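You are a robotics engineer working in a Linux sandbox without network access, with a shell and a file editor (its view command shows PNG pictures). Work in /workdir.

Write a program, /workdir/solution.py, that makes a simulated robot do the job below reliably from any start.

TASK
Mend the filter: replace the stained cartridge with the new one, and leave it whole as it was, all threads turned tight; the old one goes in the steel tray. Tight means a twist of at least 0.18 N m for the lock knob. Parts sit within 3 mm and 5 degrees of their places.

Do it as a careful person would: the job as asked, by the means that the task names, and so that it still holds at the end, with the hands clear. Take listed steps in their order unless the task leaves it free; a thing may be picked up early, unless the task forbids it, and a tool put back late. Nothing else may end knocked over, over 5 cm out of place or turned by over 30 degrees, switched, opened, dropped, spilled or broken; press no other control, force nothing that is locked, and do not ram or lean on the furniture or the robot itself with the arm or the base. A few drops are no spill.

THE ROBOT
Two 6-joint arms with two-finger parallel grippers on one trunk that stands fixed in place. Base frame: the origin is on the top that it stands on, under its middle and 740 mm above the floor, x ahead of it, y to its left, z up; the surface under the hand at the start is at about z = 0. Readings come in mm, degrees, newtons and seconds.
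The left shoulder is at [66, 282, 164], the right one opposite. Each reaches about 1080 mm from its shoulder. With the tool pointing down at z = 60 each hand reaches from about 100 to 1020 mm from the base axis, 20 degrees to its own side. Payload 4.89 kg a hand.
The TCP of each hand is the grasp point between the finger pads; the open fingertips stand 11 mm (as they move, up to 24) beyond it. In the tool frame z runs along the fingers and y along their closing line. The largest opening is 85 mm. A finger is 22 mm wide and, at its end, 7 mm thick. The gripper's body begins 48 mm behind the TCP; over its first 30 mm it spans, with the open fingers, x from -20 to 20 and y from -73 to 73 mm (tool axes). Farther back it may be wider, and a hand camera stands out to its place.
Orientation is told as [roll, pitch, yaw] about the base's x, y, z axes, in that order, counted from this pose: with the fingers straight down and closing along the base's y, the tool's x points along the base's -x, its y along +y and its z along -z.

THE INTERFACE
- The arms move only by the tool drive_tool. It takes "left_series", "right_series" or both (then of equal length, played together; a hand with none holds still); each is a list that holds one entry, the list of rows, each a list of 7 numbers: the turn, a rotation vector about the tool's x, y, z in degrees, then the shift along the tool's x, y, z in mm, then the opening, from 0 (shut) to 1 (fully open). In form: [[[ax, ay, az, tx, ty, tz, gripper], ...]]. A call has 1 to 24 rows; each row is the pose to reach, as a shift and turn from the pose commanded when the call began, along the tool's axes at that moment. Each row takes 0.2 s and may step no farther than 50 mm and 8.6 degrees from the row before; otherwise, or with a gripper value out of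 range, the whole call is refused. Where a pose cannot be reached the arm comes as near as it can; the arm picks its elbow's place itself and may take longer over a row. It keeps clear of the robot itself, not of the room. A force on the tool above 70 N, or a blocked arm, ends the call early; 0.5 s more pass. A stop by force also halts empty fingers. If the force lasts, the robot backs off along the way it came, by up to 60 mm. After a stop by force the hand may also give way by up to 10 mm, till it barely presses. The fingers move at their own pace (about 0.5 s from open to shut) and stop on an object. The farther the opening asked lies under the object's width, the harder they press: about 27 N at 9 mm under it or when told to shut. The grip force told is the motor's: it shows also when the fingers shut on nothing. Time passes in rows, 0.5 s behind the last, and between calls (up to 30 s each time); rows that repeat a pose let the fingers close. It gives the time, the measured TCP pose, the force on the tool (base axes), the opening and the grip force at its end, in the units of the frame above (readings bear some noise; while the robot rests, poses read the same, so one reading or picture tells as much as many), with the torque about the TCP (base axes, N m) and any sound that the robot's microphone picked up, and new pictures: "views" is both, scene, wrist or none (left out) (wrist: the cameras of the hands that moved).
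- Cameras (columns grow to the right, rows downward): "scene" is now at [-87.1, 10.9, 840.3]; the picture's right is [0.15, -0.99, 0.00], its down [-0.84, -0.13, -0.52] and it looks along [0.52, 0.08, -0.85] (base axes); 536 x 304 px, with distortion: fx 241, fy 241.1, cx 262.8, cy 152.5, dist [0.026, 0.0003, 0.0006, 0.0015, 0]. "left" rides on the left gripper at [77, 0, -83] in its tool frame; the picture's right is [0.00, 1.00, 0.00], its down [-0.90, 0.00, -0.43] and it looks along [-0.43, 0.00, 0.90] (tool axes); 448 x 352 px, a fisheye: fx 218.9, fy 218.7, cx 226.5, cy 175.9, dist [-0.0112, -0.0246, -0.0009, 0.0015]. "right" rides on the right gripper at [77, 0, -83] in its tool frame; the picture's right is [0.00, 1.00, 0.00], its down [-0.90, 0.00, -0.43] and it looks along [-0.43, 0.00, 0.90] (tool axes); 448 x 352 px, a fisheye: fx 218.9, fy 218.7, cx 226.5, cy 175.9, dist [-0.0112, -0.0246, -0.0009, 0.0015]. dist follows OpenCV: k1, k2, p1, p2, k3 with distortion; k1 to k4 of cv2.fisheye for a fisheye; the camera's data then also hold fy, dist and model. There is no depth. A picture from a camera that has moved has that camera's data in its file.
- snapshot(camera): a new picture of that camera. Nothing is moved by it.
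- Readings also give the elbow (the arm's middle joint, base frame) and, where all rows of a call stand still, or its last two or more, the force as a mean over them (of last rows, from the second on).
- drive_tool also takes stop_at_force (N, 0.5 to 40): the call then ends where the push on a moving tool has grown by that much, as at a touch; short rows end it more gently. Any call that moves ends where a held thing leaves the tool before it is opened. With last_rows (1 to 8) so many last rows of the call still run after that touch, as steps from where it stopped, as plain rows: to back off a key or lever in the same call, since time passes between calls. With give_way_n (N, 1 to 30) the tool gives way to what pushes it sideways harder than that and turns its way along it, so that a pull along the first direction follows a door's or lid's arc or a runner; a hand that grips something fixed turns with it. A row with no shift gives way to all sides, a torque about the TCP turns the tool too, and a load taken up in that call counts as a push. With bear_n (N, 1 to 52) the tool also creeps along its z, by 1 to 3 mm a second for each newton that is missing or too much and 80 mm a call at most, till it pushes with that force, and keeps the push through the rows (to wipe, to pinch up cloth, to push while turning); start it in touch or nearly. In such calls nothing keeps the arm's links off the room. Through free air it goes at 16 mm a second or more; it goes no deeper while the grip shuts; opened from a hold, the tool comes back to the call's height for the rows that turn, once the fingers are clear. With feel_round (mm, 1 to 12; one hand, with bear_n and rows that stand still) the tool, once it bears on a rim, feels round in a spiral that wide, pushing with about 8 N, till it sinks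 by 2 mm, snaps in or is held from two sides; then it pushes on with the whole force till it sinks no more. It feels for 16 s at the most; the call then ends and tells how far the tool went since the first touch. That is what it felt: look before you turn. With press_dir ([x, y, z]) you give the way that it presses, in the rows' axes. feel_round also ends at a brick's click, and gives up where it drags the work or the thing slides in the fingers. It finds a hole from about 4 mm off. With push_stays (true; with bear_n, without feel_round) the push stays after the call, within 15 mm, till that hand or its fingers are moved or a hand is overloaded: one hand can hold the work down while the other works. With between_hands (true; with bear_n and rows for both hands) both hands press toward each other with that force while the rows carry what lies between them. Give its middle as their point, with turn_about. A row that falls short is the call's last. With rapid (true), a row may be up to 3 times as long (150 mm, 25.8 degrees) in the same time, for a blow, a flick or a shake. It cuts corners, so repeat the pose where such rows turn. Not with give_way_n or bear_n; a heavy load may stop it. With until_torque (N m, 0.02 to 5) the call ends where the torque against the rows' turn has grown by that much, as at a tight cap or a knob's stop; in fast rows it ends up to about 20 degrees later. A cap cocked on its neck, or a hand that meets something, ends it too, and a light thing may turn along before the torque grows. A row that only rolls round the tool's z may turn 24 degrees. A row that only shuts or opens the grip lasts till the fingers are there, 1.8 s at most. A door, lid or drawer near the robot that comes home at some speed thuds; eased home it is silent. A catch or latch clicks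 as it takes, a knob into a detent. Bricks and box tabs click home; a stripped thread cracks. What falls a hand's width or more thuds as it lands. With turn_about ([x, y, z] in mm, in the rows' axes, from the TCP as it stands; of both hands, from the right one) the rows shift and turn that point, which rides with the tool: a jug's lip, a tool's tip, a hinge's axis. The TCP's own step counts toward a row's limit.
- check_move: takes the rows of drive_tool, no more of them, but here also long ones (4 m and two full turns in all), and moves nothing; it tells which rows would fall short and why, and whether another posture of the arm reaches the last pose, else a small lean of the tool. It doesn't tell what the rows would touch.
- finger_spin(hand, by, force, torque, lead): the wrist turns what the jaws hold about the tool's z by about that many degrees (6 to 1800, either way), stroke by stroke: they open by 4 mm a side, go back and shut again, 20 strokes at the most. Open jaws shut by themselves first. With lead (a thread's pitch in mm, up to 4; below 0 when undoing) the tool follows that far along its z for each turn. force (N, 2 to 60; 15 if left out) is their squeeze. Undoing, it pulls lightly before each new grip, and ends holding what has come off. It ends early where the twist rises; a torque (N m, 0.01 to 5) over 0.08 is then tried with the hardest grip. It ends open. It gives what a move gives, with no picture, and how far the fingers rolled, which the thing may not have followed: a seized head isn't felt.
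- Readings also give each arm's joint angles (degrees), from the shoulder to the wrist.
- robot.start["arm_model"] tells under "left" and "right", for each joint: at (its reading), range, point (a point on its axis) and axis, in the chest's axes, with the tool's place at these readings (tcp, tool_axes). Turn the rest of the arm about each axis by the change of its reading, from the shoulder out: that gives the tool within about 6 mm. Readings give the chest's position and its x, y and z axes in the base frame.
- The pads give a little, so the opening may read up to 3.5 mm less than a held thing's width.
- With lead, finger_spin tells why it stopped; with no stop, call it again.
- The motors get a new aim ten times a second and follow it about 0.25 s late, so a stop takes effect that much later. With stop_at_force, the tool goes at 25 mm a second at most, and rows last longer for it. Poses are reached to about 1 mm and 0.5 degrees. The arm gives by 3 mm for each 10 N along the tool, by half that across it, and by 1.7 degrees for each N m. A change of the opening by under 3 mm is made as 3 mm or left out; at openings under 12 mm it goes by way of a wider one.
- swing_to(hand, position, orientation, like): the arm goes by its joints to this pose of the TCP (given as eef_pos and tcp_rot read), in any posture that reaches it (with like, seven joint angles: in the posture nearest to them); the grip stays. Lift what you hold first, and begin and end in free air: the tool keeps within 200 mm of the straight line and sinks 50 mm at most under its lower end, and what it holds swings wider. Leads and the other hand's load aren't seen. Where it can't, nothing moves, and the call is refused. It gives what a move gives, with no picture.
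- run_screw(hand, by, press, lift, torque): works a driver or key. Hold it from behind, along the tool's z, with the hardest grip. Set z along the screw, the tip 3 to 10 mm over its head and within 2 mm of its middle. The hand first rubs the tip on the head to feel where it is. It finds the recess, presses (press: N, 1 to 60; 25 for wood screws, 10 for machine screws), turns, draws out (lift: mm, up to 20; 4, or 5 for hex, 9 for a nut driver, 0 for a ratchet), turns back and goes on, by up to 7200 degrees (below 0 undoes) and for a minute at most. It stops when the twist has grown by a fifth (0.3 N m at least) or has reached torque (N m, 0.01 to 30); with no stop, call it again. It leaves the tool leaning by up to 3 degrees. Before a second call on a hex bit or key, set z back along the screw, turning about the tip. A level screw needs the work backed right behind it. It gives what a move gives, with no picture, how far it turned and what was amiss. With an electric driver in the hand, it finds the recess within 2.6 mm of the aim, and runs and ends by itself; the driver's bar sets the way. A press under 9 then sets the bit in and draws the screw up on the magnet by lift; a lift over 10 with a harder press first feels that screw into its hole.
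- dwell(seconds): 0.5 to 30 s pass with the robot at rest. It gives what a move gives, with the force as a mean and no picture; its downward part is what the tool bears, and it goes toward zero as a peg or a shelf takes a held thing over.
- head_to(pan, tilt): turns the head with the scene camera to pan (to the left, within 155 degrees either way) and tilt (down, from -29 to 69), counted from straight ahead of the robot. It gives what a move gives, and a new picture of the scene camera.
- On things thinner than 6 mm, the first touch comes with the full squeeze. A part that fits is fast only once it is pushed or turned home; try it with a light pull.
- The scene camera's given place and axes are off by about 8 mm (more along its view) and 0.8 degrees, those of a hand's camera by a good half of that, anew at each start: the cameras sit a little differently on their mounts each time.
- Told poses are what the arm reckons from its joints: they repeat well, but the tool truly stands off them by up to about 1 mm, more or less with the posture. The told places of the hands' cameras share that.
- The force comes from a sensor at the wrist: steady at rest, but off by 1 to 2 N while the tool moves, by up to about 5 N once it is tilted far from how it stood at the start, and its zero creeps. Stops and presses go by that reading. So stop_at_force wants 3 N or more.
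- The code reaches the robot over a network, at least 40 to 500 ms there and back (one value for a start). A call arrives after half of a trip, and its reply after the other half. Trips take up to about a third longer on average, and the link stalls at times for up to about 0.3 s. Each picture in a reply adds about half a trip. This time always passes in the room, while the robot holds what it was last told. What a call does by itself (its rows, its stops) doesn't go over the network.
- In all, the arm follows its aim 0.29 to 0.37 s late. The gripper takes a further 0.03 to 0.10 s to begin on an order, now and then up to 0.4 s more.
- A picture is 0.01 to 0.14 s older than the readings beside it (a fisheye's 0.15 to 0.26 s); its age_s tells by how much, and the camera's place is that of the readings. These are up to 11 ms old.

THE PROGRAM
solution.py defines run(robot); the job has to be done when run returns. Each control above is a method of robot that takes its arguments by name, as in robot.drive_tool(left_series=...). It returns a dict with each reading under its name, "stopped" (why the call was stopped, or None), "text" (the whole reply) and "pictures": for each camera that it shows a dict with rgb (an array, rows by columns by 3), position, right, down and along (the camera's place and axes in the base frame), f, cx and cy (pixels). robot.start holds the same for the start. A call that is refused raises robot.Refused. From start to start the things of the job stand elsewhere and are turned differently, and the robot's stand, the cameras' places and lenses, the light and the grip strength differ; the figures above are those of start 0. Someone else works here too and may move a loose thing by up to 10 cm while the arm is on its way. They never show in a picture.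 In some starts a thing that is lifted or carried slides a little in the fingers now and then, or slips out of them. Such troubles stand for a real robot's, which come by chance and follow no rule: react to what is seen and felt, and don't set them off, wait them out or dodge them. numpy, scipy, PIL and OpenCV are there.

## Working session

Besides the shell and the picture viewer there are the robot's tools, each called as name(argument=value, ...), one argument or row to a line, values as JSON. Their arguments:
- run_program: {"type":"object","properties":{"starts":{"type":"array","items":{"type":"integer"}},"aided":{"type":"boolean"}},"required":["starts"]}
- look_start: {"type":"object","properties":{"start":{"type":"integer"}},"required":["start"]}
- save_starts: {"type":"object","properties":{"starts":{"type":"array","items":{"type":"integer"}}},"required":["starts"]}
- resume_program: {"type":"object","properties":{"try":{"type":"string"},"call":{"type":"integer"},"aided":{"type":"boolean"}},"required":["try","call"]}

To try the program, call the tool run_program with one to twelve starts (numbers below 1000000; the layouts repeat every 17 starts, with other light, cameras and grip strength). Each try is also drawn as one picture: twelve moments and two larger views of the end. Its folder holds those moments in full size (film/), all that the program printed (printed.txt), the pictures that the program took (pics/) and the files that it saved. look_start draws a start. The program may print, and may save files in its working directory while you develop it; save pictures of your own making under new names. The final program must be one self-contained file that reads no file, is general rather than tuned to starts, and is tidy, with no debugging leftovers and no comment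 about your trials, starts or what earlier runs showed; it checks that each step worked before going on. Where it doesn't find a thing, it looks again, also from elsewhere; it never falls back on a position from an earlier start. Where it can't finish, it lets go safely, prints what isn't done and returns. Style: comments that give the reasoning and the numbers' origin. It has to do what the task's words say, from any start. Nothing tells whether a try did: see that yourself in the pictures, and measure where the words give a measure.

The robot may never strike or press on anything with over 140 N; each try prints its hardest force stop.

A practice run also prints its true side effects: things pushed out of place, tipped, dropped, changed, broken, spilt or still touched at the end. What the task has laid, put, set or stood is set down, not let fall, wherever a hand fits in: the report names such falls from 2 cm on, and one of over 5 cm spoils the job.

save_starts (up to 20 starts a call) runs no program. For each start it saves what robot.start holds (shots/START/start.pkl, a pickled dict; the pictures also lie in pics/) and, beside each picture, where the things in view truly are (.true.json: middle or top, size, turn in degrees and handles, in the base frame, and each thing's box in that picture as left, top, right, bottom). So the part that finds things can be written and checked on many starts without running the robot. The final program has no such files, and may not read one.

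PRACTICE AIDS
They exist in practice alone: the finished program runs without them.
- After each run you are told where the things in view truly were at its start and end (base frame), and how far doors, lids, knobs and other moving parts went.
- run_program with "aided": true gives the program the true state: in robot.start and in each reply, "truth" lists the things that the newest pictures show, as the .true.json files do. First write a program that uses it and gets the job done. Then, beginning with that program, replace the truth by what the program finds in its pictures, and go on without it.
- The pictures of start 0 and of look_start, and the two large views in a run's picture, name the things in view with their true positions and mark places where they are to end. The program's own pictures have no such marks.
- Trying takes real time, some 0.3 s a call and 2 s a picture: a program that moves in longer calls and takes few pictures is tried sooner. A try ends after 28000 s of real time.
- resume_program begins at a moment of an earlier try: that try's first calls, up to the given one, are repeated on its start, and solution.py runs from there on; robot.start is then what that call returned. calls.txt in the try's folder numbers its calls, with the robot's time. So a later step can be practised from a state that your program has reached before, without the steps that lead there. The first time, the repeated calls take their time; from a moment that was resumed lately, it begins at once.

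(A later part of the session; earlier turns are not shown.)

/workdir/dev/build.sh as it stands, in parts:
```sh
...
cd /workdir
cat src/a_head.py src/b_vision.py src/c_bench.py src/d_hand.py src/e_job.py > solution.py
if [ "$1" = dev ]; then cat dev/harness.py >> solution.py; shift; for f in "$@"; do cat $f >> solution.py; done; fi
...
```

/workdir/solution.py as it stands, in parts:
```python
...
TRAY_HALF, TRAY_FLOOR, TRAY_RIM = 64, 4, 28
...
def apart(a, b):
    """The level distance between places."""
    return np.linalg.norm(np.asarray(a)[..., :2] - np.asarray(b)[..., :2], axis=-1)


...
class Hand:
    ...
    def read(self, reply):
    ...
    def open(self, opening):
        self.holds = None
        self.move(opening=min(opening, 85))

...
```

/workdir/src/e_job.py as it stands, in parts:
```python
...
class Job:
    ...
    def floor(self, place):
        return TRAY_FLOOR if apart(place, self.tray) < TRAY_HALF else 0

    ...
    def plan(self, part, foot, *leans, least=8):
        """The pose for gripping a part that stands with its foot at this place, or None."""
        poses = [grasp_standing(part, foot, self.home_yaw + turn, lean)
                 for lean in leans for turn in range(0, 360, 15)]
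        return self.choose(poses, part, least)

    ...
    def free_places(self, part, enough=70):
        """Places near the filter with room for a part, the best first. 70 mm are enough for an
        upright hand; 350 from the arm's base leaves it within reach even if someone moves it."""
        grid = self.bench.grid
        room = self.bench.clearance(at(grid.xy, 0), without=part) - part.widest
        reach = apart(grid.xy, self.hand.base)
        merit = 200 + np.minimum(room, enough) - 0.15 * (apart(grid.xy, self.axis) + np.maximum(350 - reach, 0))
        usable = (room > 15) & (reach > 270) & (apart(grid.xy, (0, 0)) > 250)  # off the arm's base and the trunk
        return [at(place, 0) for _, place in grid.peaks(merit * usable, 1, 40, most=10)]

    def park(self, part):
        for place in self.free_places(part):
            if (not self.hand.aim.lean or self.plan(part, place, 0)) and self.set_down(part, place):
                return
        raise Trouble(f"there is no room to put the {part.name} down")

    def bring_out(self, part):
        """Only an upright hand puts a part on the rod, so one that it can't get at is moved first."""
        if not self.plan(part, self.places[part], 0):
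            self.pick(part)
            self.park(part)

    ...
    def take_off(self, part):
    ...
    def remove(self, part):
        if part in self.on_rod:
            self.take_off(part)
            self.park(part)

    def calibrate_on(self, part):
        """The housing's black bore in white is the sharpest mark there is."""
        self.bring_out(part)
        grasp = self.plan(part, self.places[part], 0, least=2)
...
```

```bash
cd /workdir; sed -n 150,310p runs/030_start41/log.txt | cut -c1-220
```

```text
 112 remove/park/set_down/put t=210.3 p=[109.7, 794.6, 145.6] r=[0.0, -0.2, -2.9] F=[-0.8, 0.4, -1.0] M=0.0 w=42.0   
 113 remove/park/set_down/put/touch/lower t=211.3 p=[108.7, 794.0, 136.8] r=[0.0, -0.2, -2.9] F=[-0.2, 0.0, -0.8] M=0.01 w=42.0   
 114 remove/park/set_down/put/touch/lower t=213.0 p=[108.7, 794.4, 133.2] r=[0.1, -0.2, -2.9] F=[-0.7, 0.1, 1.0] M=0.02 w=42.0 TOUCH  
 115 remove/park/set_down/put/open t=214.2 p=[108.7, 794.4, 133.1] r=[0.1, -0.2, -2.9] F=[-0.8, 0.3, 0.8] M=0.02 w=64.0   
 116 remove/park/set_down/put t=215.3 p=[110.0, 793.8, 169.2] r=[0.1, -0.2, -2.9] F=[-0.9, 0.2, 0.7] M=-0.02 w=64.0   
 117 remove/park/set_down/look/picture t=216.3 p=[110.0, 793.9, 169.2] r=[0.1, -0.2, -2.9] F=[-1.0, 0.1, 0.6] M=-0.03 w=64.0   
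   PIC 14_remove-park-set_down
   # find_upright [housing [109.24 794.22] 15 0.00] -> [[0.63 [106.24 792.72]]]
   # fit_hole [housing [109.24 794.22] 126.00] -> [107.31 794.5 ]
   # note [housing [107.31 794.5 ]] -> None
 118 calibrate_on/bring_out/plan/choose/can_reach every row is in reach
   # plan [housing [107.31 794.5    0.  ] 0] -> Pose([107.31 794.5  132.97],-3,0,64)
 119 calibrate_on/plan/choose/can_reach every row is in reach
   # plan [housing [107.31 794.5    0.  ] 0] -> Pose([107.31 794.5  132.97],-3,0,64)
 120 calibrate_on/approach/come_to/travel t=219.6 p=[110.3, 793.5, 240.0] r=[0.2, -0.2, -2.9] F=[-1.1, 1.1, 0.1] M=-0.03 w=64.0   
 121 calibrate_on/approach/come_to/travel t=220.6 p=[107.5, 794.8, 239.8] r=[0.1, -0.2, -2.9] F=[-0.3, 0.2, 0.5] M=-0.03 w=64.0   
 122 calibrate_on/approach/come_to/lower t=224.1 p=[107.5, 795.1, 168.9] r=[0.1, -0.2, -2.9] F=[-1.0, 0.5, 0.8] M=0.0 w=64.0   
 123 calibrate_on/approach/look/picture t=225.1 p=[107.5, 795.2, 169.1] r=[0.1, -0.2, -2.9] F=[-1.0, 0.4, 0.6] M=-0.01 w=64.0   
   PIC 15_calibrate_on-approach
   # find_upright [housing [107.31 794.5 ] 12 0.00] -> [[0.69 [105.81 796.  ]]]
   # fit_hole [housing [107.31 794.5 ] 126.00] -> [107.14 794.58]
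 124 calibrate_on/calibrate/can_reach left hand would fall short: row 13, 14, 15, 16 (row 13: joint 6 at its end (1 is at the shoulder); short by 1.
 125 calibrate_on/calibrate/can_reach every row is in reach
 126 calibrate_on/calibrate/roll t=227.6 p=[107.4, 795.2, 169.0] r=[0.0, 0.0, 148.6] F=[-0.3, 0.8, 0.6] M=-0.01 w=64.0   
 127 calibrate_on/calibrate/look/picture t=228.5 p=[107.4, 795.2, 169.0] r=[0.0, 0.0, 148.5] F=[-0.4, 0.5, 0.4] M=-0.01 w=64.0   
   PIC 16_calibrate_on-calibrate
   # find_upright [housing [107.14 794.58] 8 0] -> [[0.52 [112.64 792.58]]]
   # fit_hole [housing [107.14 794.58] 126] -> [109.84 792.89]
 128 calibrate_on/calibrate/can_reach every row is in reach
 129 calibrate_on/calibrate/roll t=230.3 p=[107.5, 795.2, 168.9] r=[-0.1, 0.0, 58.3] F=[-0.2, 0.8, 0.8] M=0.0 w=64.0   
 130 calibrate_on/calibrate/look/picture t=231.2 p=[107.5, 795.2, 168.9] r=[0.0, 0.0, 58.6] F=[-0.2, 0.9, 0.8] M=0.0 w=64.0   
   PIC 17_calibrate_on-calibrate
   # find_upright [housing [107.14 794.58] 8 0] -> [[0.81 [106.64 791.08]]]
   # fit_hole [housing [107.14 794.58] 126] -> [107.27 792.81]
 131 calibrate_on/calibrate/can_reach every row is in reach
 132 calibrate_on/calibrate/roll t=233.0 p=[107.5, 795.3, 168.8] r=[-0.1, 0.0, -31.6] F=[-0.7, 0.5, 0.9] M=0.01 w=64.0   
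 133 calibrate_on/calibrate/look/picture t=233.9 p=[107.5, 795.3, 168.8] r=[-0.1, 0.0, -31.4] F=[-1.0, 0.6, 1.1] M=0.01 w=64.0   
   PIC 18_calibrate_on-calibrate
   # find_upright [housing [107.14 794.58] 8 0] -> [[0.61 [106.64 797.08]]]
   # fit_hole [housing [107.14 794.58] 126] -> [107.46 795.3 ]
   ## solve [] [ 0.21  1.99 -8.38 -0.11 -0.38 -0.13] ['[304.2  469.35 168.  ]', '[108.69 794.05 126.  ]'] n=8 None
 134 remove/take_off/grip_on_rod/travel t=235.9 p=[107.3, 794.6, 239.9] r=[0.0, 0.0, -31.4] F=[-0.2, -0.1, 0.6] M=-0.02 w=64.0   
 135 remove/take_off/grip_on_rod/travel t=238.6 p=[304.3, 469.5, 239.8] r=[0.0, -0.3, -2.9] F=[-1.3, 0.4, 0.2] M=0.01 w=52.1   
 136 remove/take_off/grip_on_rod/touch/lower t=243.3 p=[304.2, 469.6, 140.6] r=[-0.1, -0.3, -2.9] F=[-0.2, -0.3, 0.3] M=0.01 w=52.1   
 137 remove/take_off/grip_on_rod/touch/lower t=244.6 p=[304.9, 470.2, 135.6] r=[-0.1, -0.3, -2.9] F=[-0.6, 0.1, 0.4] M=0.01 w=52.1   
 138 remove/take_off/grip_on_rod/grip t=245.9 p=[305.0, 470.0, 135.9] r=[-0.1, -0.2, -2.9] F=[-0.5, 0.8, 0.1] M=-0.02 w=30.0   
 139 remove/take_off t=249.7 p=[304.5, 469.6, 211.6] r=[0.0, -0.2, -2.9] F=[-1.0, 0.5, 0.2] M=-0.04 w=30.0  ['heard: pop'] 
   # plan [sealing collar [349.24 359.22   0.  ] 0.00] -> None
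 140 remove/park/set_down/plan/choose/can_reach every row is in reach
   # plan [sealing collar [249.24 654.22   0.  ] 0.00] -> Pose([249.24 654.22  29.18],-48,0,52)
 141 remove/park/set_down/put/travel t=254.4 p=[249.0, 654.7, 211.2] r=[0.0, 0.1, -48.0] F=[-0.9, 0.2, 0.2] M=-0.01 w=30.0   
 142 remove/park/set_down/put/lower t=262.0 p=[249.6, 654.2, 41.2] r=[0.0, 0.1, -48.0] F=[-0.8, 0.2, 0.4] M=0.0 w=30.0   
 143 remove/park/set_down/put t=262.9 p=[249.6, 654.1, 41.1] r=[0.0, 0.1, -48.0] F=[-0.8, 0.3, 0.6] M=0.01 w=30.0   
 144 remove/park/set_down/put/touch/lower t=264.0 p=[249.5, 654.3, 33.2] r=[0.0, 0.1, -48.0] F=[-0.9, 0.5, 0.9] M=0.01 w=30.0   
 145 remove/park/set_down/put/touch/lower t=265.2 p=[249.4, 654.3, 32.8] r=[0.0, 0.1, -48.0] F=[-0.4, 0.6, 1.5] M=0.03 w=30.0 TOUCH  
 146 remove/park/set_down/put/open t=266.4 p=[249.4, 654.3, 32.7] r=[0.0, 0.1, -48.0] F=[-0.7, 0.4, 0.9] M=0.02 w=51.7   
 147 remove/park/set_down/put t=267.5 p=[249.5, 653.9, 65.4] r=[0.0, 0.2, -48.0] F=[-0.8, 0.2, -0.1] M=0.0 w=51.7   
 148 remove/park/set_down/look/picture t=268.5 p=[249.5, 653.9, 65.3] r=[0.0, 0.1, -48.0] F=[-0.8, 0.1, -0.1] M=0.0 w=51.7   
   PIC 19_remove-park-set_down
   # find_upright [sealing collar [249.24 654.22] 15 0.00] -> [[0.84 [250.74 654.22]]]
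   # fit_hole [sealing collar [249.24 654.22] 18.00] -> [250.97 652.48]
   # note [sealing collar [250.97 652.48]] -> None
 149 discard/take_off/grip_on_rod/travel t=270.2 p=[249.7, 653.6, 240.0] r=[0.1, 0.2, -48.0] F=[-0.8, 0.0, 0.1] M=-0.03 w=51.7   
 150 discard/take_off/grip_on_rod/travel t=272.4 p=[304.2, 469.9, 240.0] r=[0.0, 0.1, -3.0] F=[-0.7, 0.5, 0.1] M=-0.01 w=76.8   
 151 discard/take_off/grip_on_rod/touch/lower t=277.8 p=[303.9, 470.1, 123.4] r=[0.0, 0.1, -3.1] F=[-0.4, 0.3, 0.4] M=-0.01 w=76.8   
 152 discard/take_off/grip_on_rod/touch/lower t=279.1 p=[304.5, 470.5, 119.4] r=[0.0, 0.1, -3.1] F=[0.0, 0.3, 0.4] M=0.0 w=76.8   
 153 discard/take_off/grip_on_rod/grip t=281.1 p=[304.7, 470.3, 119.8] r=[-0.1, 0.0, -3.1] F=[-0.6, -0.9, 3.2] M=0.0 w=54.0   
 154 discard/take_off t=287.8 p=[304.3, 469.4, 269.3] r=[0.0, 0.0, -3.1] F=[-0.1, -0.1, -0.9] M=-0.01 w=54.0   
 155 discard/set_down/plan/choose/can_reach every row is in reach
   # plan [stained cartridge [247.24 655.22   4.  ] 0.00] -> Pose([247.24 655.22  91.  ],-3,0,76)
 156 discard/set_down/put/travel t=291.7 p=[247.2, 655.5, 268.8] r=[0.0, 0.1, -3.1] F=[-0.4, 0.1, -0.7] M=-0.01 w=54.0   
 157 discard/set_down/put/lower t=299.2 p=[247.3, 655.7, 109.8] r=[0.0, 0.0, -3.1] F=[-0.4, 0.5, 1.1] M=0.01 w=54.0 TOUCH  
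 158 discard/set_down/put t=300.1 p=[247.1, 654.9, 119.9] r=[0.0, 0.1, -3.1] F=[-0.4, -0.1, -1.2] M=-0.02 w=54.0   
 159 discard/set_down/put t=302.4 p=[247.2, 654.3, 269.2] r=[-0.1, 0.1, -3.1] F=[-0.5, 0.6, -0.9] M=-0.02 w=54.0   
   # plan [stained cartridge [349.24 359.22   0.  ] 0.00] -> None
 160 discard/park/set_down/plan/choose/can_reach every row is in reach
   # plan [stained cartridge [349.24 234.22   0.  ] 0.00] -> Pose([349.24 234.22  87.  ],-33,0,76)
 161 discard/park/set_down/put/travel t=310.1 p=[349.0, 234.3, 269.1] r=[0.0, -0.2, -33.0] F=[-0.8, 1.0, -0.6] M=-0.03 w=54.0   
 162 discard/park/set_down/put/lower t=317.8 p=[349.1, 234.3, 99.1] r=[0.1, 0.0, -33.0] F=[-1.0, 0.3, -0.6] M=0.0 w=54.0   
 163 discard/park/set_down/put t=318.8 p=[349.1, 234.4, 99.1] r=[0.1, 0.0, -33.0] F=[-0.9, 0.2, -0.5] M=0.0 w=54.0   
 164 discard/park/set_down/put/touch/lower t=319.8 p=[349.0, 234.4, 91.5] r=[0.1, 0.0, -33.0] F=[-0.7, 0.3, -0.3] M=-0.01 w=54.0   
 165 discard/park/set_down/put/touch/lower t=321.4 p=[349.2, 234.4, 88.0] r=[0.0, 0.0, -33.0] F=[-0.7, 0.8, 1.3] M=0.02 w=54.0 TOUCH  
 166 discard/park/set_down/put/open t=322.5 p=[349.2, 234.4, 88.0] r=[0.0, 0.0, -33.0] F=[-0.7, 0.8, 0.7] M=0.02 w=76.0   
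 167 discard/park/set_down/put t=323.7 p=[349.2, 234.6, 123.5] r=[0.1, 0.0, -33.0] F=[-0.9, 0.5, 0.7] M=0.0 w=76.0   
 168 discard/park/set_down/look/picture t=324.6 p=[349.2, 234.6, 123.4] r=[0.0, 0.0, -33.0] F=[-1.0, 0.6, 0.6] M=-0.01 w=76.0   
   PIC 20_discard-park-set_down
   # find_upright [stained cartridge [349.24 234.22] 15 0.00] -> [[0.78 [347.74 235.72]]]
   # fit_hole [stained cartridge [349.24 234.22] 75.00] -> [349.47 233.81]
   # note [stained cartridge [349.47 233.81]] -> None
 169 discard/look_from/travel t=326.7 p=[348.5, 234.0, 389.7] r=[0.1, -0.1, -33.0] F=[-0.7, 0.8, -0.3] M=-0.03 w=76.0   
 170 discard/look_from/travel t=329.1 p=[287.6, 564.7, 390.5] r=[0.0, 0.0, 0.1] F=[-0.4, 0.4, 0.0] M=0.0 w=85.1   
 171 discard/look_from/look/picture t=330.1 p=[287.6, 565.1, 390.4] r=[0.2, 0.1, 0.1] F=[-0.5, 0.4, -0.1] M=0.01 w=85.1   
   PIC 21_discard
 172 discard/look_from/travel t=331.8 p=[286.8, 745.3, 389.6] r=[0.0, 0.2, 0.1] F=[-0.7, 0.7, 0.4] M=-0.01 w=85.1   
 173 discard/look_from/look/picture t=332.8 p=[286.8, 744.9, 389.7] r=[0.2, 0.1, 0.1] F=[-0.8, 0.5, 0.2] M=-0.02 w=85.1   
   PIC 22_discard
   # find_tray [[] False] -> [0.78 [245.24 659.22] 85]
PRINT Trying again: the stained cartridge isn't in the tray.
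 174 recover/let_go/open t=334.6 p=[286.8, 744.9, 389.7] r=[0.2, 0.1, 0.1] F=[-0.6, 0.4, 0.3] M=-0.02 w=85.1   
 175 recover/let_go t=335.5 p=[287.7, 745.5, 389.8] r=[0.2, 0.2, 0.1] F=[-0.8, 0.0, 0.3] M=0.0 w=85.1   
 176 discard/pick/locate/look_from/travel t=338.8 p=[349.3, 233.3, 314.9] r=[0.2, 0.2, 0.1] F=[-1.0, 1.1, 0.1] M=-0.03 w=85.1   
 177 discard/pick/locate/look_from/look/picture t=339.7 p=[349.7, 233.5, 314.9] r=[0.1, 0.1, 0.1] F=[-1.0, 1.1, 0.3] M=-0.02 w=85.1   
   PIC 23_discard-pick-locate
   # find_upright [stained cartridge [349.47 233.81] 130] -> [[0.93 [346.97 232.81]] [0.25 [322.97 247.81]]]
   # note [stained cartridge [346.97 232.81]] -> None
 178 discard/pick/plan/choose/can_reach every row is in reach
   # plan [stained cartridge [346.97 232.81   0.  ] 0] -> Pose([346.97 232.81  87.  ],-33,0,76)
 179 discard/pick/close_in/approach/come_to/travel t=342.9 p=[347.4, 233.1, 240.2] r=[-0.1, 0.0, -33.1] F=[-0.8, 0.2, 0.3] M=-0.02 w=76.0   
 180 discard/pick/close_in/approach/come_to/lower t=348.3 p=[347.5, 233.3, 123.1] r=[-0.1, 0.0, -33.0] F=[-0.9, 0.3, 0.0] M=-0.02 w=76.0   
 181 discard/pick/close_in/approach/look/picture t=349.2 p=[347.6, 233.3, 123.3] r=[0.0, 0.0, -33.0] F=[-0.9, 0.4, 0.1] M=-0.02 w=76.0   
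   PIC 24_discard-pick-close_in-approach
   # find_upright [stained cartridge [346.97 232.81] 12 0.00] -> [[0.77 [348.47 234.31]]]
   # fit_hole [stained cartridge [346.97 232.81] 75.00] -> [349.78 233.9 ]
 182 discard/pick/close_in t=350.3 p=[349.4, 234.1, 123.3] r=[-0.1, 0.0, -33.0] F=[-1.2, 0.5, 0.3] M=-0.01 w=76.0   
 183 discard/pick/close_in t=352.4 p=[350.0, 233.9, 87.2] r=[-0.1, 0.0, -33.0] F=[-1.0, 0.6, 0.3] M=-0.01 w=76.0   
 184 discard/pick/close_in/grip t=353.8 p=[349.9, 233.8, 87.6] r=[0.0, -0.1, -33.0] F=[-1.0, 0.1, 3.6] M=-0.01 w=54.0   
 185 discard/pick/close_in/look/picture t=354.7 p=[350.0, 233.8, 87.6] r=[0.0, -0.1, -32.9] F=[-1.0, 0.3, 3.7] M=-0.01 w=54.0   
   PIC 25_discard-pick-close_in
   # fit_hole [stained cartridge [350.  233.8  87.6] 75.00] -> [349.58 233.94]
   ## close_in [stained cartridge Pose([346.97 232.81  87.  ],-33,0,76)] 0.24 True
 186 discard/pick/lift t=357.6 p=[349.3, 233.9, 268.8] r=[-0.1, 0.0, -33.0] F=[-1.1, 0.9, -1.1] M=-0.03 w=54.0   
 187 discard/set_down/plan/choose/can_reach every row is in reach
   # plan [stained cartridge [245.24 659.22   4.  ] 0.00] -> Pose([245.24 659.22  91.  ],-3,0,76)
 188 discard/set_down/put/travel t=363.9 p=[245.5, 658.7, 269.1] r=[0.3, 0.0, -3.0] F=[-0.2, 0.2, -0.7] M=-0.04 w=54.0   
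 189 discard/set_down/put/lower t=371.3 p=[245.9, 659.9, 109.4] r=[0.1, -0.1, -3.0] F=[-0.3, 0.4, 1.8] M=-0.02 w=54.0 TOUCH  
 190 discard/set_down/put t=372.2 p=[245.2, 657.9, 120.1] r=[0.1, -0.1, -3.0] F=[-0.7, 0.0, -0.6] M=-0.02 w=54.0   
 191 discard/set_down/put t=374.7 p=[244.8, 657.7, 269.4] r=[0.0, -0.1, -3.0] F=[-0.8, 0.9, -0.7] M=-0.02 w=54.0   
   # plan [stained cartridge [349.24 359.22   0.  ] 0.00] -> None
 192 discard/park/set_down/plan/choose/can_reach every row is in reach
   # plan [stained cartridge [349.24 234.22   0.  ] 0.00] -> Pose([349.24 234.22  87.  ],-33,0,76)
 193 discard/park/set_down/put/travel t=382.5 p=[348.7, 234.1, 268.8] r=[0.3, 0.1, -32.8] F=[-0.3, 0.6, -0.9] M=0.0 w=54.0   
 194 discard/park/set_down/put/lower t=390.0 p=[348.8, 234.2, 98.9] r=[0.3, 0.1, -32.8] F=[-0.6, 0.5, -0.7] M=0.0 w=54.0   
 195 discard/park/set_down/put t=390.9 p=[348.8, 234.2, 99.1] r=[0.3, 0.1, -32.8] F=[-0.6, 0.6, -0.7] M=-0.01 w=54.0   
 196 discard/park/set_down/put/touch/lower t=392.0 p=[349.0, 234.0, 91.3] r=[0.3, 0.1, -32.8] F=[-0.5, 0.1, 0.0] M=-0.01 w=54.0   
 197 discard/park/set_down/put/touch/lower t=393.7 p=[348.9, 234.3, 87.6] r=[0.2, 0.0, -32.8] F=[-0.1, 0.5, 0.4] M=0.0 w=54.0 TOUCH  
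 198 discard/park/set_down/put/open t=394.9 p=[348.9, 234.3, 87.5] r=[0.2, 0.0, -32.8] F=[-0.6, 0.3, 0.3] M=-0.01 w=76.0   
 199 discard/park/set_down/put t=396.0 p=[349.4, 234.6, 123.5] r=[0.2, -0.1, -32.8] F=[-0.8, 0.3, 0.5] M=-0.02 w=76.0   
 200 discard/park/set_down/look/picture t=396.9 p=[349.4, 234.6, 123.4] r=[0.2, 0.0, -32.8] F=[-0.8, 0.3, 0.4] M=-0.01 w=76.0   
   PIC 26_discard-park-set_down
   # find_upright [stained cartridge [349.24 234.22] 15 0.00] -> [[0.77 [346.24 235.72]]]
   # fit_hole [stained cartridge [349.24 234.22] 75.00] -> [348.42 234.32]
   # note [stained cartridge [348.42 234.32]] -> None
 201 discard/look_from/travel t=399.0 p=[349.8, 234.1, 389.8] r=[0.2, -0.1, -32.8] F=[-1.5, 1.0, 0.7] M=-0.03 w=76.0   
 202 discard/look_from/travel t=401.4 p=[285.3, 569.1, 390.7] r=[-0.4, -0.3, -0.2] F=[-0.8, 0.7, -0.1] M=-0.03 w=85.1   
 203 discard/look_from/look/picture t=402.3 p=[285.5, 569.2, 390.6] r=[-0.2, -0.2, -0.2] F=[-0.5, 0.6, -0.3] M=-0.03 w=85.1   
   PIC 27_discard
 204 discard/look_from/travel t=404.1 p=[285.2, 749.5, 390.1] r=[-0.3, -0.2, -0.2] F=[-0.7, 0.1, 0.6] M=-0.01 w=85.1   
 205 discard/look_from/look/picture t=405.0 p=[285.2, 749.4, 390.1] r=[-0.2, -0.2, -0.2] F=[-0.6, 0.0, 0.7] M=-0.02 w=85.1   
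   PIC 28_discard
   # find_tray [[] False] -> [0.77 [246.24 657.22] 0]
PRINT Trying again: the stained cartridge isn't in the tray.
 206 recover/let_go/open t=406.7 p=[285.2, 749.4, 390.1] r=[-0.2, -0.2, -0.2] F=[-0.5, 0.0, 0.5] M=-0.01 w=85.1   
 207 recover/let_go t=407.6 p=[285.2, 749.4, 390.1] r=[-0.2, -0.2, -0.2] F=[-0.5, 0.1, 0.6] M=-0.02 w=85.1   
 208 discard/pick/locate/look_from/travel t=410.9 p=[348.0, 233.6, 314.9] r=[0.2, -0.1, -0.1] F=[-0.4, 0.1, -0.3] M=-0.02 w=85.1   
 209 discard/pick/locate/look_from/look/picture t=411.8 p=[348.3, 233.8, 314.9] r=[0.1, -0.1, -0.1] F=[-0.7, 0.0, -0.2] M=-0.03 w=85.1   
   PIC 29_discard-pick-locate
   # find_upright [stained cartridge [348.42 234.32] 130] -> [[0.91 [347.42 233.32]]]
   # note [stained cartridge [347.42 233.32]] -> None
 210 discard/pick/plan/choose/can_reach every row is in reach
   # plan [stained cartridge [347.42 233.32   0.  ] 0] -> Pose([347.42 233.32  87.  ],-33,0,76)
 211 discard/pick/close_in/approach/come_to/travel t=414.9 p=[347.9, 233.5, 239.7] r=[-0.3, 0.0, -33.1] F=[-0.8, 0.8, 0.5] M=-0.02 w=76.0   
```

View /workdir/runs/030_start41/film.png

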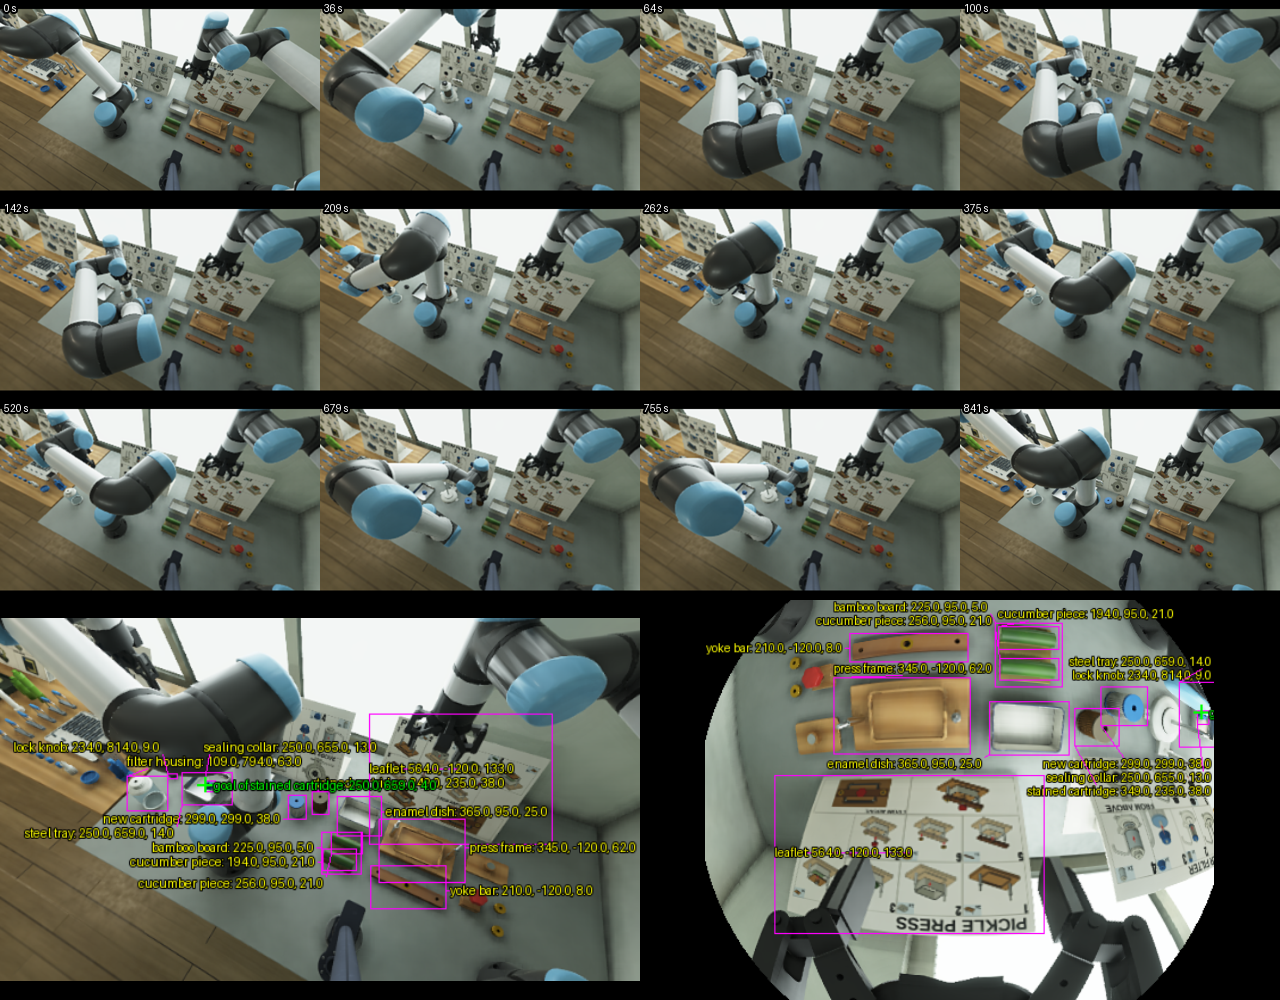

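```bash
cd /workdir; cp -r src src_030; python - <<'EOF'
import re
p='src/e_job.py'
s=open(p).read()
old='''        usable = (room > 15) & (reach > 270) & (apart(grid.xy, (0, 0)) > 250)  # off the arm's base and the trunk
'''
new='''        usable = (room > 15) & (reach > 270) & (apart(grid.xy, (0, 0)) > 250)  # off the arm's base and the trunk
        usable &= apart(grid.xy, self.tray) > TRAY_HALF                        # the tray is to stay free
'''
assert old in s; s=s.replace(old,new)
old='''        """Only an upright hand puts a part on the rod, so one that it can't get at is moved first."""
        if not self.plan(part, self.places[part], 0):
'''
new='''        """Only an upright hand puts a part on the rod, so one that it can't get at is moved first.
        So is one that has fallen into the tray."""
        if self.floor(self.places[part]) or not self.plan(part, self.places[part], 0):
'''
assert old in s; s=s.replace(old,new)
old='''            self.take_off(part)
            self.park(part)

    def calibrate_on'''
new='''            self.take_off(part)
            self.park(part)
        else:
            self.bring_out(part)

    def calibrate_on'''
assert old in s; s=s.replace(old,new)
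open(p,'w').write(s)
EOF
cat dev/build.sh; dev/build.sh dev; wc -l solution.py; cat dev/harness.py | head -120
```

```text
#!/bin/bash
# build.sh [dev [extra.py]] : concatenates the pieces into solution.py
cd /workdir
cat src/a_head.py src/b_vision.py src/c_bench.py src/d_hand.py src/e_job.py > solution.py
if [ "$1" = dev ]; then cat dev/harness.py >> solution.py; shift; for f in "$@"; do cat $f >> solution.py; done; fi
python -c "import ast;ast.parse(open('/workdir/solution.py').read())" && python -m pyflakes solution.py 2>/dev/null; wc -l solution.py
1515 solution.py
1515 solution.py


# ======================================================================= development harness
import pickle as _pk, sys as _sys, time as _time, builtins as _bi
np.set_printoptions(precision=2, suppress=True, linewidth=200)
def _log(*a):
    with open('log.txt', 'a') as f: _bi.print(*a, file=f)
def print(*a):
    _bi.print(*a); _log('PRINT', *a)
_SKIP = {'drive', '<genexpr>', '_w', 'call', '<lambda>', '<listcomp>', 'attempt', 'run', '_chain', 'move', 'to_height'}
def _chain():
    f, out = _sys._getframe(1), []
    while f and f.f_code.co_name != 'run':
        if f.f_code.co_name not in _SKIP: out.append(f.f_code.co_name)
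        f = f.f_back
    return '/'.join(out[::-1])
def _fmt(v):
    if isinstance(v, Part): return v.name
    if isinstance(v, (View, Grid, Job, Hand, Calibration, Bench)): return ''
    if isinstance(v, Pose): return f'Pose({v.place},{v.yaw:.0f},{v.lean:.0f},{v.opening:.0f})'
    if isinstance(v, np.ndarray) and v.size > 12: return f'<{len(v)}>'
    if isinstance(v, (list, tuple)): return '[' + ' '.join(x for x in map(_fmt, v) if x) + ']'
    if isinstance(v, (float, np.floating)): return f'{v:.2f}'
    if callable(v): return ''
    return str(v)
def _trace(fn):
    def _w(*a, **k):
        r = fn(*a, **k); _log('   #', fn.__name__, _fmt(a), '->', _fmt(r)); return r
    _w.__name__ = fn.__name__
    return _w
for _n in 'fit_hole fit_knob find_upright find_tray spout_bearing find_lying'.split(): globals()[_n] = _trace(globals()[_n])
Job.plan = _trace(Job.plan); Job.note = _trace(Job.note)
def _after(cls, name, what):
    fn = getattr(cls, name)
    def _w(self, *a, **k):
        r = fn(self, *a, **k); _log('   ##', name, _fmt(a), what(self, *a), _fmt(r)); return r
    setattr(cls, name, _w)
_after(Calibration, 'solve', lambda s: f'{s.mount} {[_fmt(v) for v in s.marks.values()]} n={len(s.sightings)}')
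_after(Job, 'centre_on_knob', lambda s: s.axis)
_after(Job, 'feel_for', lambda s, p: _fmt(s.on_rod.get(p, np.nan) - p.seat))
_after(Job, 'close_in', lambda s, *a: _fmt(s.off_centre))
_after(Job, 'on_its_head', lambda s, p: _tr(p))
_s0 = Job.search
def _search(self, part, near):
    for m, u in _s0(self, part, near):
        print('  found', part.name[:9], np.round(m), None if u is None else np.round(u, 1), _tr(part)); yield m, u
Job.search = _search
_after(Job, 'tighten', lambda s: s.hand.twist)
_after(Job, 'survey', lambda s: _pk.dump((s.bench.rest, s.bench.grid.xy, list(s.bench.things.values())), open('bench.pk', 'wb')))
_NAMES = ('lock knob', 'filter housing', 'sealing collar', 'stained cartridge', 'new cartridge', 'steel tray')
HOOK = None
_TRUTH = {}
def _tr(part):
    t = next((t for n, t in _TRUTH.items() if n.endswith(part.name)), None)
    return t and f"TRUE {t['centre']} tilt {t.get('tilt')}"

_JOB = []
_after(Job, '__init__', lambda s, r: _JOB.append(s))
def _held(r, h):
    part = _JOB and _JOB[0].hand.holds
    for t in r.get('truth') or []:
        if part and t['name'].endswith(part.name):
            return f"HELD {part.name.split()[0]} {np.round(np.array(t['centre']) - r[h+'_eef_pos'], 1).tolist()} tilt {t.get('tilt')}"
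    return ''
class _Proxy:
    def __init__(s, robot): s._r = robot; s.n = 0; s.calls = 0; s.fake = None; s.start = robot.start; s.Refused = robot.Refused
    def __getattr__(s, name):
        fn = getattr(s._r, name)
        def call(**k):
            where = _chain()
            if HOOK: HOOK(s, name, k, where)
            r = fn(**k); s.calls += 1
            if s.fake: r['stopped'] = s.fake; s.fake = None
            _TRUTH.update({t['name']: t for t in r.get('truth') or [] if t['name'] in _NAMES})
            h = 'right' if 'right_series' in k or k.get('hand') == 'right' else 'left'
            if name == 'check_move':
                _log(f'{s.calls:4d}', where, r['text'].replace('\n', ' | ')[:110]); return r
            st = r['stopped'] or ''
            if "row's line" in st: st = 'TOUCH'
            more = [l for l in r['text'].split('\n') if l and not l.startswith(('left', 'right', 'chest', 'head', 't:', 'stop', 'pict', 'hardest'))]
            _log(f"{s.calls:4d} {where} t={r['t']} p={r[h+'_eef_pos']} r={r[h+'_tcp_rot']} F={r[h+'_contact_force']} M={r[h+'_moment'][2]} w={r[h+'_grip_width']} {st}", more or '', _held(r, h))
            for cam, pic in (r.get('pictures') or {}).items():
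                s.n += 1; tag = f"{s.n:02d}_" + '-'.join(w for w in where.split('/') if w not in ('look', 'picture', 'look_from'))[-30:]
                _pk.dump(dict(pic=pic, p=np.array(r[h+'_eef_pos']), rot=r[h+'_tcp_rot'], w=r[h+'_grip_width'], truth=r.get('truth')), open(tag + '.pkl', 'wb'))
                _log('   PIC', tag, *[f"{t['name'].split()[0]}:{[int(c) for c in t['centre']]}{'/tilt%d' % t['tilt'] if t.get('tilt') else ''}" for t in r.get('truth') or [] if t['name'] in _NAMES])
            return r
        return call
_run = run
def run(robot):
    _run(_Proxy(robot))
```

run_program(
  starts=[41,43,44,45,46,47,48,49,50],
)

```text
start 41: the program ran to its end; ended at 608 s after 312 calls; force stops 0; side effects: none; picture: runs/031_start41/film.png
truly, at the start (base frame, mm): new cartridge middle [299.0, 299.0, 38.0], turned -179.0 degrees; filter housing middle [305.0, 470.0, 87.0], turned -90.0 degrees; sealing collar middle [305.0, 470.0, 116.0], turned -90.0 degrees; lock knob middle [305.0, 470.0, 159.0], turned -90.0 degrees; stained cartridge middle [305.0, 470.0, 70.0], turned -90.0 degrees; filter scrap top [250.0, 659.0, 4.0], turned -92.0 degrees; enamel dish middle [365.0, 95.0, 25.0], turned -90.0 degrees; chopstick cup middle [180.0, 1070.0, 40.0], turned -90.0 degrees; cucumber piece middle [256.0, 95.0, 21.0], turned -90.0 degrees; cup peg middle [270.0, 1075.0, 48.0], turned 90.0 degrees; leaflet middle [564.0, -120.0, 133.0], turned -90.0 degrees; cup peg middle [335.0, 1075.0, 48.0], turned 90.0 degrees; cup peg middle [270.0, 1000.0, 48.0], turned 90.0 degrees; cucumber piece middle [194.0, 95.0, 21.0], turned -90.0 degrees; bamboo board middle [225.0, 95.0, 5.0], turned -90.0 degrees; press frame middle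 [345.0, -120.0, 62.0], turned -90.0 degrees
truly, at the end (base frame, mm): new cartridge middle [304.0, 470.0, 70.0], turned -179.0 degrees; filter housing middle [305.0, 470.0, 87.0], turned -90.0 degrees; lock knob middle [305.0, 470.0, 159.0], turned 168.0 degrees; stained cartridge middle [247.0, 655.0, 42.0], turned -90.0 degrees; filter scrap top [250.0, 659.0, 4.0], turned -92.0 degrees; leaflet middle [512.0, 425.0, 133.0], turned -88.0 degrees; steel tray middle [250.0, 659.0, 14.0], turned -92.0 degrees; leaflet middle [564.0, -120.0, 133.0], turned -90.0 degrees; press frame middle [345.0, -120.0, 62.0], turned -90.0 degrees; enamel dish middle [365.0, 95.0, 25.0], turned -90.0 degrees; cucumber piece middle [256.0, 95.0, 21.0], turned -90.0 degrees; yoke bar middle [210.0, -120.0, 8.0], turned -90.0 degrees; cucumber piece middle [194.0, 95.0, 21.0], turned -90.0 degrees; bamboo board middle [225.0, 95.0, 5.0], turned -90.0 degrees
Done: the filter is whole and tight, with the new cartridge in it and the old one in the tray.

start 43: the program ran to its end; ended at 664 s after 312 calls; force stops 0; side effects: none; picture: runs/031_start43/film.png
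truly, at the start (base frame, mm): new cartridge middle [440.0, -77.0, 38.0], turned -98.0 degrees; filter housing middle [355.0, 70.0, 87.0], turned -90.0 degrees; lock knob middle [355.0, 70.0, 159.0], turned -90.0 degrees; stained cartridge middle [355.0, 70.0, 70.0], turned -90.0 degrees; filter scrap top [213.0, 180.0, 4.0], turned -116.0 degrees; leaflet middle [591.0, 184.0, 133.0], turned -87.0 degrees; enamel dish middle [415.0, -305.0, 25.0], turned -90.0 degrees; cucumber piece middle [306.0, -305.0, 21.0], turned -90.0 degrees
truly, at the end (base frame, mm): new cartridge middle [354.0, 70.0, 69.0], turned -97.0 degrees; filter housing middle [355.0, 70.0, 87.0], turned -90.0 degrees; lock knob middle [355.0, 70.0, 159.0], turned -135.0 degrees; stained cartridge middle [214.0, 180.0, 42.0], turned -90.0 degrees; filter scrap top [213.0, 180.0, 4.0], turned -116.0 degrees; steel tray middle [213.0, 180.0, 14.0], turned -116.0 degrees; leaflet middle [591.0, 184.0, 133.0], turned -87.0 degrees; leaflet middle [614.0, -520.0, 133.0], turned -90.0 degrees; enamel dish middle [415.0, -305.0, 25.0], turned -90.0 degrees; press frame middle [395.0, -520.0, 62.0], turned -90.0 degrees; cucumber piece middle [306.0, -305.0, 21.0], turned -90.0 degrees; yoke bar middle [260.0, -520.0, 8.0], turned -90.0 degrees; cucumber piece middle [244.0, -305.0, 21.0], turned -90.0 degrees; bamboo board middle [275.0, -305.0, 5.0], turned -90.0 degrees
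Done: the filter is whole and tight, with the new cartridge in it and the old one in the tray.

start 44: the program ran to its end; ended at 658 s after 303 calls; force stops 0; side effects: none; picture: runs/031_start44/film.png
truly, at the start (base frame, mm): new cartridge middle [240.0, 7.0, 38.0], turned 75.0 degrees; filter housing middle [355.0, 70.0, 87.0], turned -90.0 degrees; lock knob middle [355.0, 70.0, 159.0], turned -90.0 degrees; stained cartridge middle [355.0, 70.0, 70.0], turned -90.0 degrees; filter scrap top [283.0, 245.0, 4.0], turned -73.0 degrees; leaflet middle [568.0, 3.0, 133.0], turned -84.0 degrees
truly, at the end (base frame, mm): new cartridge middle [354.0, 70.0, 70.0], turned 75.0 degrees; filter housing middle [354.0, 70.0, 87.0], turned -90.0 degrees; lock knob middle [355.0, 70.0, 159.0], turned -136.0 degrees; stained cartridge middle [280.0, 244.0, 42.0], turned -90.0 degrees; filter scrap top [283.0, 245.0, 4.0], turned -73.0 degrees; leaflet middle [568.0, 3.0, 133.0], turned -84.0 degrees; steel tray middle [283.0, 245.0, 14.0], turned -73.0 degrees; leaflet middle [614.0, -520.0, 133.0], turned -90.0 degrees; enamel dish middle [415.0, -305.0, 25.0], turned -90.0 degrees; press frame middle [395.0, -520.0, 62.0], turned -90.0 degrees; cucumber piece middle [306.0, -305.0, 21.0], turned -90.0 degrees; cucumber piece middle [244.0, -305.0, 21.0], turned -90.0 degrees
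Done: the filter is whole and tight, with the new cartridge in it and the old one in the tray.

start 45: the program ran to its end; ended at 1220 s after 593 calls; force stops 0; side effects: none; picture: runs/031_start45/film.png
truly, at the start (base frame, mm): new cartridge middle [260.0, -134.0, 38.0], turned 174.0 degrees; filter housing middle [355.0, 70.0, 87.0], turned -90.0 degrees; lock knob middle [355.0, 70.0, 159.0], turned -90.0 degrees; stained cartridge middle [355.0, 70.0, 70.0], turned -90.0 degrees; filter scrap top [348.0, 296.0, 4.0], turned -106.0 degrees; leaflet middle [604.0, 29.0, 133.0], turned -95.0 degrees; steel tray middle [348.0, 296.0, 14.0], turned -106.0 degrees; enamel dish middle [415.0, -305.0, 25.0], turned -90.0 degrees
truly, at the end (base frame, mm): new cartridge middle [355.0, 69.0, 70.0], turned 174.0 degrees; filter housing middle [356.0, 70.0, 87.0], turned -167.0 degrees; lock knob middle [355.0, 70.0, 159.0], turned -168.0 degrees; stained cartridge middle [349.0, 299.0, 42.0], turned -90.0 degrees; filter scrap top [348.0, 296.0, 4.0], turned -106.0 degrees; leaflet middle [604.0, 29.0, 133.0], turned -95.0 degrees; steel tray middle [348.0, 296.0, 14.0], turned -106.0 degrees; leaflet middle [614.0, -520.0, 133.0], turned -90.0 degrees; enamel dish middle [415.0, -305.0, 25.0], turned -90.0 degrees; press frame middle [395.0, -520.0, 62.0], turned -90.0 degrees; cucumber piece middle [306.0, -305.0, 21.0], turned -90.0 degrees; cucumber piece middle [244.0, -305.0, 21.0], turned -90.0 degrees
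Trying again: the sealing collar slipped out of the fingers.
  found sealing c [249. -23.   9.] None None
Trying again: the housing slipped out of the fingers.
  found housing [175.  52.  39.] [ 0. -1.  0.] None
Trying again: the housing slipped out of the fingers.
  found housing [178.  50.  39.] [-0.5 -0.9  0. ] None
Trying again: the housing slipped out of the fingers.
  found housing [182.  45.  39.] [-0.8 -0.5  0. ] None
Trying again: the housing slipped out of the fingers.
  found housing [181.  49.  39.] [-1. -0.  0.] None
  found housing [237. -87.  39.] [-0.1  1.   0. ] None
  found housing [286. -82.  63.] None None
Done: the filter is whole and tight, with the new cartridge in it and the old one in the tray.

start 46: the program ran to its end; ended at 828 s after 379 calls; force stops 0; side effects: none; picture: runs/031_start46/film.png
truly, at the start (base frame, mm): new cartridge middle [279.0, -79.0, 38.0], turned 43.0 degrees; filter housing middle [355.0, 70.0, 87.0], turned -90.0 degrees; lock knob middle [355.0, 70.0, 159.0], turned -90.0 degrees; stained cartridge middle [355.0, 70.0, 70.0], turned -90.0 degrees; filter scrap top [263.0, 280.0, 4.0], turned -75.0 degrees; leaflet middle [572.0, 24.0, 133.0], turned -99.0 degrees; enamel dish middle [415.0, -305.0, 25.0], turned -90.0 degrees; cucumber piece middle [306.0, -305.0, 21.0], turned -90.0 degrees; cup peg middle [385.0, 600.0, 48.0], turned 90.0 degrees
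truly, at the end (base frame, mm): new cartridge middle [355.0, 70.0, 70.0], turned 44.0 degrees; filter housing middle [355.0, 70.0, 87.0], turned -92.0 degrees; lock knob middle [355.0, 70.0, 159.0], turned -129.0 degrees; stained cartridge middle [261.0, 283.0, 42.0], turned -90.0 degrees; filter scrap top [263.0, 280.0, 4.0], turned -75.0 degrees; leaflet middle [572.0, 24.0, 133.0], turned -99.0 degrees; steel tray middle [263.0, 280.0, 14.0], turned -75.0 degrees; leaflet middle [614.0, -520.0, 133.0], turned -90.0 degrees; enamel dish middle [415.0, -305.0, 25.0], turned -90.0 degrees; press frame middle [395.0, -520.0, 62.0], turned -90.0 degrees; cucumber piece middle [306.0, -305.0, 21.0], turned -90.0 degrees; yoke bar middle [260.0, -520.0, 8.0], turned -90.0 degrees; cucumber piece middle [244.0, -305.0, 21.0], turned -90.0 degrees; bamboo board middle [275.0, -305.0, 5.0], turned -90.0 degrees
Trying again: the sealing collar slipped out of the fingers.
  found sealing c [288. -25.   9.] None None
Trying again: the housing slipped out of the fingers.
  found housing [413. 186.  63.] None None
Done: the filter is whole and tight, with the new cartridge in it and the old one in the tray.

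start 47: the program ran to its end; ended at 661 s after 376 calls; force stops 0; side effects: none; picture: runs/031_start47/film.png
truly, at the start (base frame, mm): new cartridge middle [220.0, 316.0, 38.0], turned 166.0 degrees; filter housing middle [305.0, 470.0, 87.0], turned -90.0 degrees; sealing collar middle [305.0, 470.0, 116.0], turned -90.0 degrees; lock knob middle [305.0, 470.0, 159.0], turned -90.0 degrees; stained cartridge middle [305.0, 470.0, 70.0], turned -90.0 degrees; filter scrap top [263.0, 671.0, 4.0], turned -55.0 degrees; chopstick cup middle [180.0, 1070.0, 40.0], turned -90.0 degrees; cup peg middle [270.0, 1075.0, 48.0], turned 90.0 degrees; cup peg middle [335.0, 1075.0, 48.0], turned 90.0 degrees; cup peg middle [270.0, 1000.0, 48.0], turned 90.0 degrees; cup divider middle [150.0, 985.0, 47.0], turned -90.0 degrees; scourer dish middle [80.0, 1075.0, 14.0], turned 90.0 degrees; cup peg middle [335.0, 1000.0, 48.0], turned 90.0 degrees; enamel dish middle [365.0, 95.0, 25.0], turned -90.0 degrees; cucumber piece middle [256.0, 95.0, 21.0], turned -90.0 degrees; leaflet middle [564.0, -120.0, 133.0], turned -90.0 degrees
truly, at the end (base frame, mm): new cartridge middle [305.0, 470.0, 70.0], turned 31.0 degrees; filter housing middle [304.0, 471.0, 87.0], turned -90.0 degrees; lock knob middle [305.0, 470.0, 159.0], turned -105.0 degrees; stained cartridge middle [259.0, 671.0, 42.0], turned -90.0 degrees; filter scrap top [263.0, 671.0, 4.0], turned -55.0 degrees; leaflet middle [528.0, 611.0, 133.0], turned -82.0 degrees; steel tray middle [263.0, 671.0, 14.0], turned -55.0 degrees; leaflet middle [564.0, -120.0, 133.0], turned -90.0 degrees; press frame middle [345.0, -120.0, 62.0], turned -90.0 degrees; enamel dish middle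 [365.0, 95.0, 25.0], turned -90.0 degrees; cucumber piece middle [256.0, 95.0, 21.0], turned -90.0 degrees; cucumber piece middle [194.0, 95.0, 21.0], turned -90.0 degrees; yoke bar middle [210.0, -120.0, 8.0], turned -90.0 degrees; bamboo board middle [225.0, 95.0, 5.0], turned -90.0 degrees
Done: the filter is whole and tight, with the new cartridge in it and the old one in the tray.

start 48: the program ran to its end; ended at 644 s after 306 calls; force stops 0; side effects: none; picture: runs/031_start48/film.png
truly, at the start (base frame, mm): new cartridge middle [325.0, -196.0, 38.0], turned -90.0 degrees; filter housing middle [355.0, 70.0, 87.0], turned -90.0 degrees; lock knob middle [355.0, 70.0, 159.0], turned -90.0 degrees; stained cartridge middle [355.0, 70.0, 70.0], turned -90.0 degrees; filter scrap top [217.0, 167.0, 4.0], turned -94.0 degrees; leaflet middle [571.0, 19.0, 133.0], turned -91.0 degrees; enamel dish middle [415.0, -305.0, 25.0], turned -90.0 degrees; cucumber piece middle [306.0, -305.0, 21.0], turned -90.0 degrees
truly, at the end (base frame, mm): new cartridge middle [355.0, 70.0, 70.0], turned -1.0 degrees; filter housing middle [355.0, 70.0, 87.0], turned -90.0 degrees; lock knob middle [355.0, 70.0, 159.0], turned -137.0 degrees; stained cartridge middle [210.0, 169.0, 42.0], turned -90.0 degrees; filter scrap top [217.0, 167.0, 4.0], turned -94.0 degrees; leaflet middle [571.0, 19.0, 133.0], turned -91.0 degrees; steel tray middle [217.0, 167.0, 14.0], turned -94.0 degrees; leaflet middle [614.0, -520.0, 133.0], turned -90.0 degrees; enamel dish middle [415.0, -305.0, 25.0], turned -90.0 degrees; press frame middle [395.0, -520.0, 62.0], turned -90.0 degrees; cucumber piece middle [306.0, -305.0, 21.0], turned -90.0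 degrees; cucumber piece middle [244.0, -305.0, 21.0], turned -90.0 degrees
Done: the filter is whole and tight, with the new cartridge in it and the old one in the tray.

start 49: the program ran to its end; ended at 600 s after 319 calls; force stops 0; side effects: none; picture: runs/031_start49/film.png
truly, at the start (base frame, mm): new cartridge middle [351.0, -66.0, 38.0], turned -72.0 degrees; filter housing middle [355.0, 70.0, 87.0], turned -90.0 degrees; lock knob middle [355.0, 70.0, 159.0], turned -90.0 degrees; stained cartridge middle [355.0, 70.0, 70.0], turned -90.0 degrees; filter scrap top [318.0, 220.0, 4.0], turned -80.0 degrees; leaflet middle [566.0, 171.0, 133.0], turned -88.0 degrees; cup peg middle [385.0, 600.0, 48.0], turned 90.0 degrees; cup peg middle [320.0, 600.0, 48.0], turned 90.0 degrees; steel tray middle [318.0, 220.0, 14.0], turned -80.0 degrees; cup peg middle [385.0, 675.0, 48.0], turned 90.0 degrees
truly, at the end (base frame, mm): new cartridge middle [355.0, 69.0, 70.0], turned -69.0 degrees; filter housing middle [354.0, 70.0, 87.0], turned -90.0 degrees; lock knob middle [355.0, 70.0, 159.0], turned -135.0 degrees; stained cartridge middle [316.0, 220.0, 42.0], turned -90.0 degrees; filter scrap top [318.0, 220.0, 4.0], turned -80.0 degrees; leaflet middle [566.0, 171.0, 133.0], turned -88.0 degrees; steel tray middle [318.0, 220.0, 14.0], turned -80.0 degrees; leaflet middle [614.0, -520.0, 133.0], turned -90.0 degrees; enamel dish middle [415.0, -305.0, 25.0], turned -90.0 degrees; press frame middle [395.0, -520.0, 62.0], turned -90.0 degrees; cucumber piece middle [306.0, -305.0, 21.0], turned -90.0 degrees; cucumber piece middle [244.0, -305.0, 21.0], turned -90.0 degrees
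Done: the filter is whole and tight, with the new cartridge in it and the old one in the tray.

start 50: the program ran to its end; ended at 602 s after 305 calls; force stops 0; side effects: none; picture: runs/031_start50/film.png
truly, at the start (base frame, mm): new cartridge middle [363.0, -61.0, 38.0], turned -48.0 degrees; filter housing middle [355.0, 70.0, 87.0], turned -90.0 degrees; lock knob middle [355.0, 70.0, 159.0], turned -90.0 degrees; stained cartridge middle [355.0, 70.0, 70.0], turned -90.0 degrees; filter scrap top [223.0, 186.0, 4.0], turned -87.0 degrees; leaflet middle [598.0, 94.0, 133.0], turned -87.0 degrees
truly, at the end (base frame, mm): new cartridge middle [356.0, 70.0, 70.0], turned -47.0 degrees; filter housing middle [355.0, 70.0, 87.0], turned -90.0 degrees; lock knob middle [355.0, 70.0, 159.0], turned -132.0 degrees; stained cartridge middle [222.0, 184.0, 42.0], turned -93.0 degrees; filter scrap top [223.0, 186.0, 4.0], turned -87.0 degrees; leaflet middle [598.0, 94.0, 133.0], turned -87.0 degrees; steel tray middle [223.0, 186.0, 14.0], turned -87.0 degrees; leaflet middle [614.0, -520.0, 133.0], turned -90.0 degrees; enamel dish middle [415.0, -305.0, 25.0], turned -90.0 degrees; press frame middle [395.0, -520.0, 62.0], turned -90.0 degrees; cucumber piece middle [306.0, -305.0, 21.0], turned -90.0 degrees; cucumber piece middle [244.0, -305.0, 21.0], turned -90.0 degrees
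Done: the filter is whole and tight, with the new cartridge in it and the old one in the tray.
```

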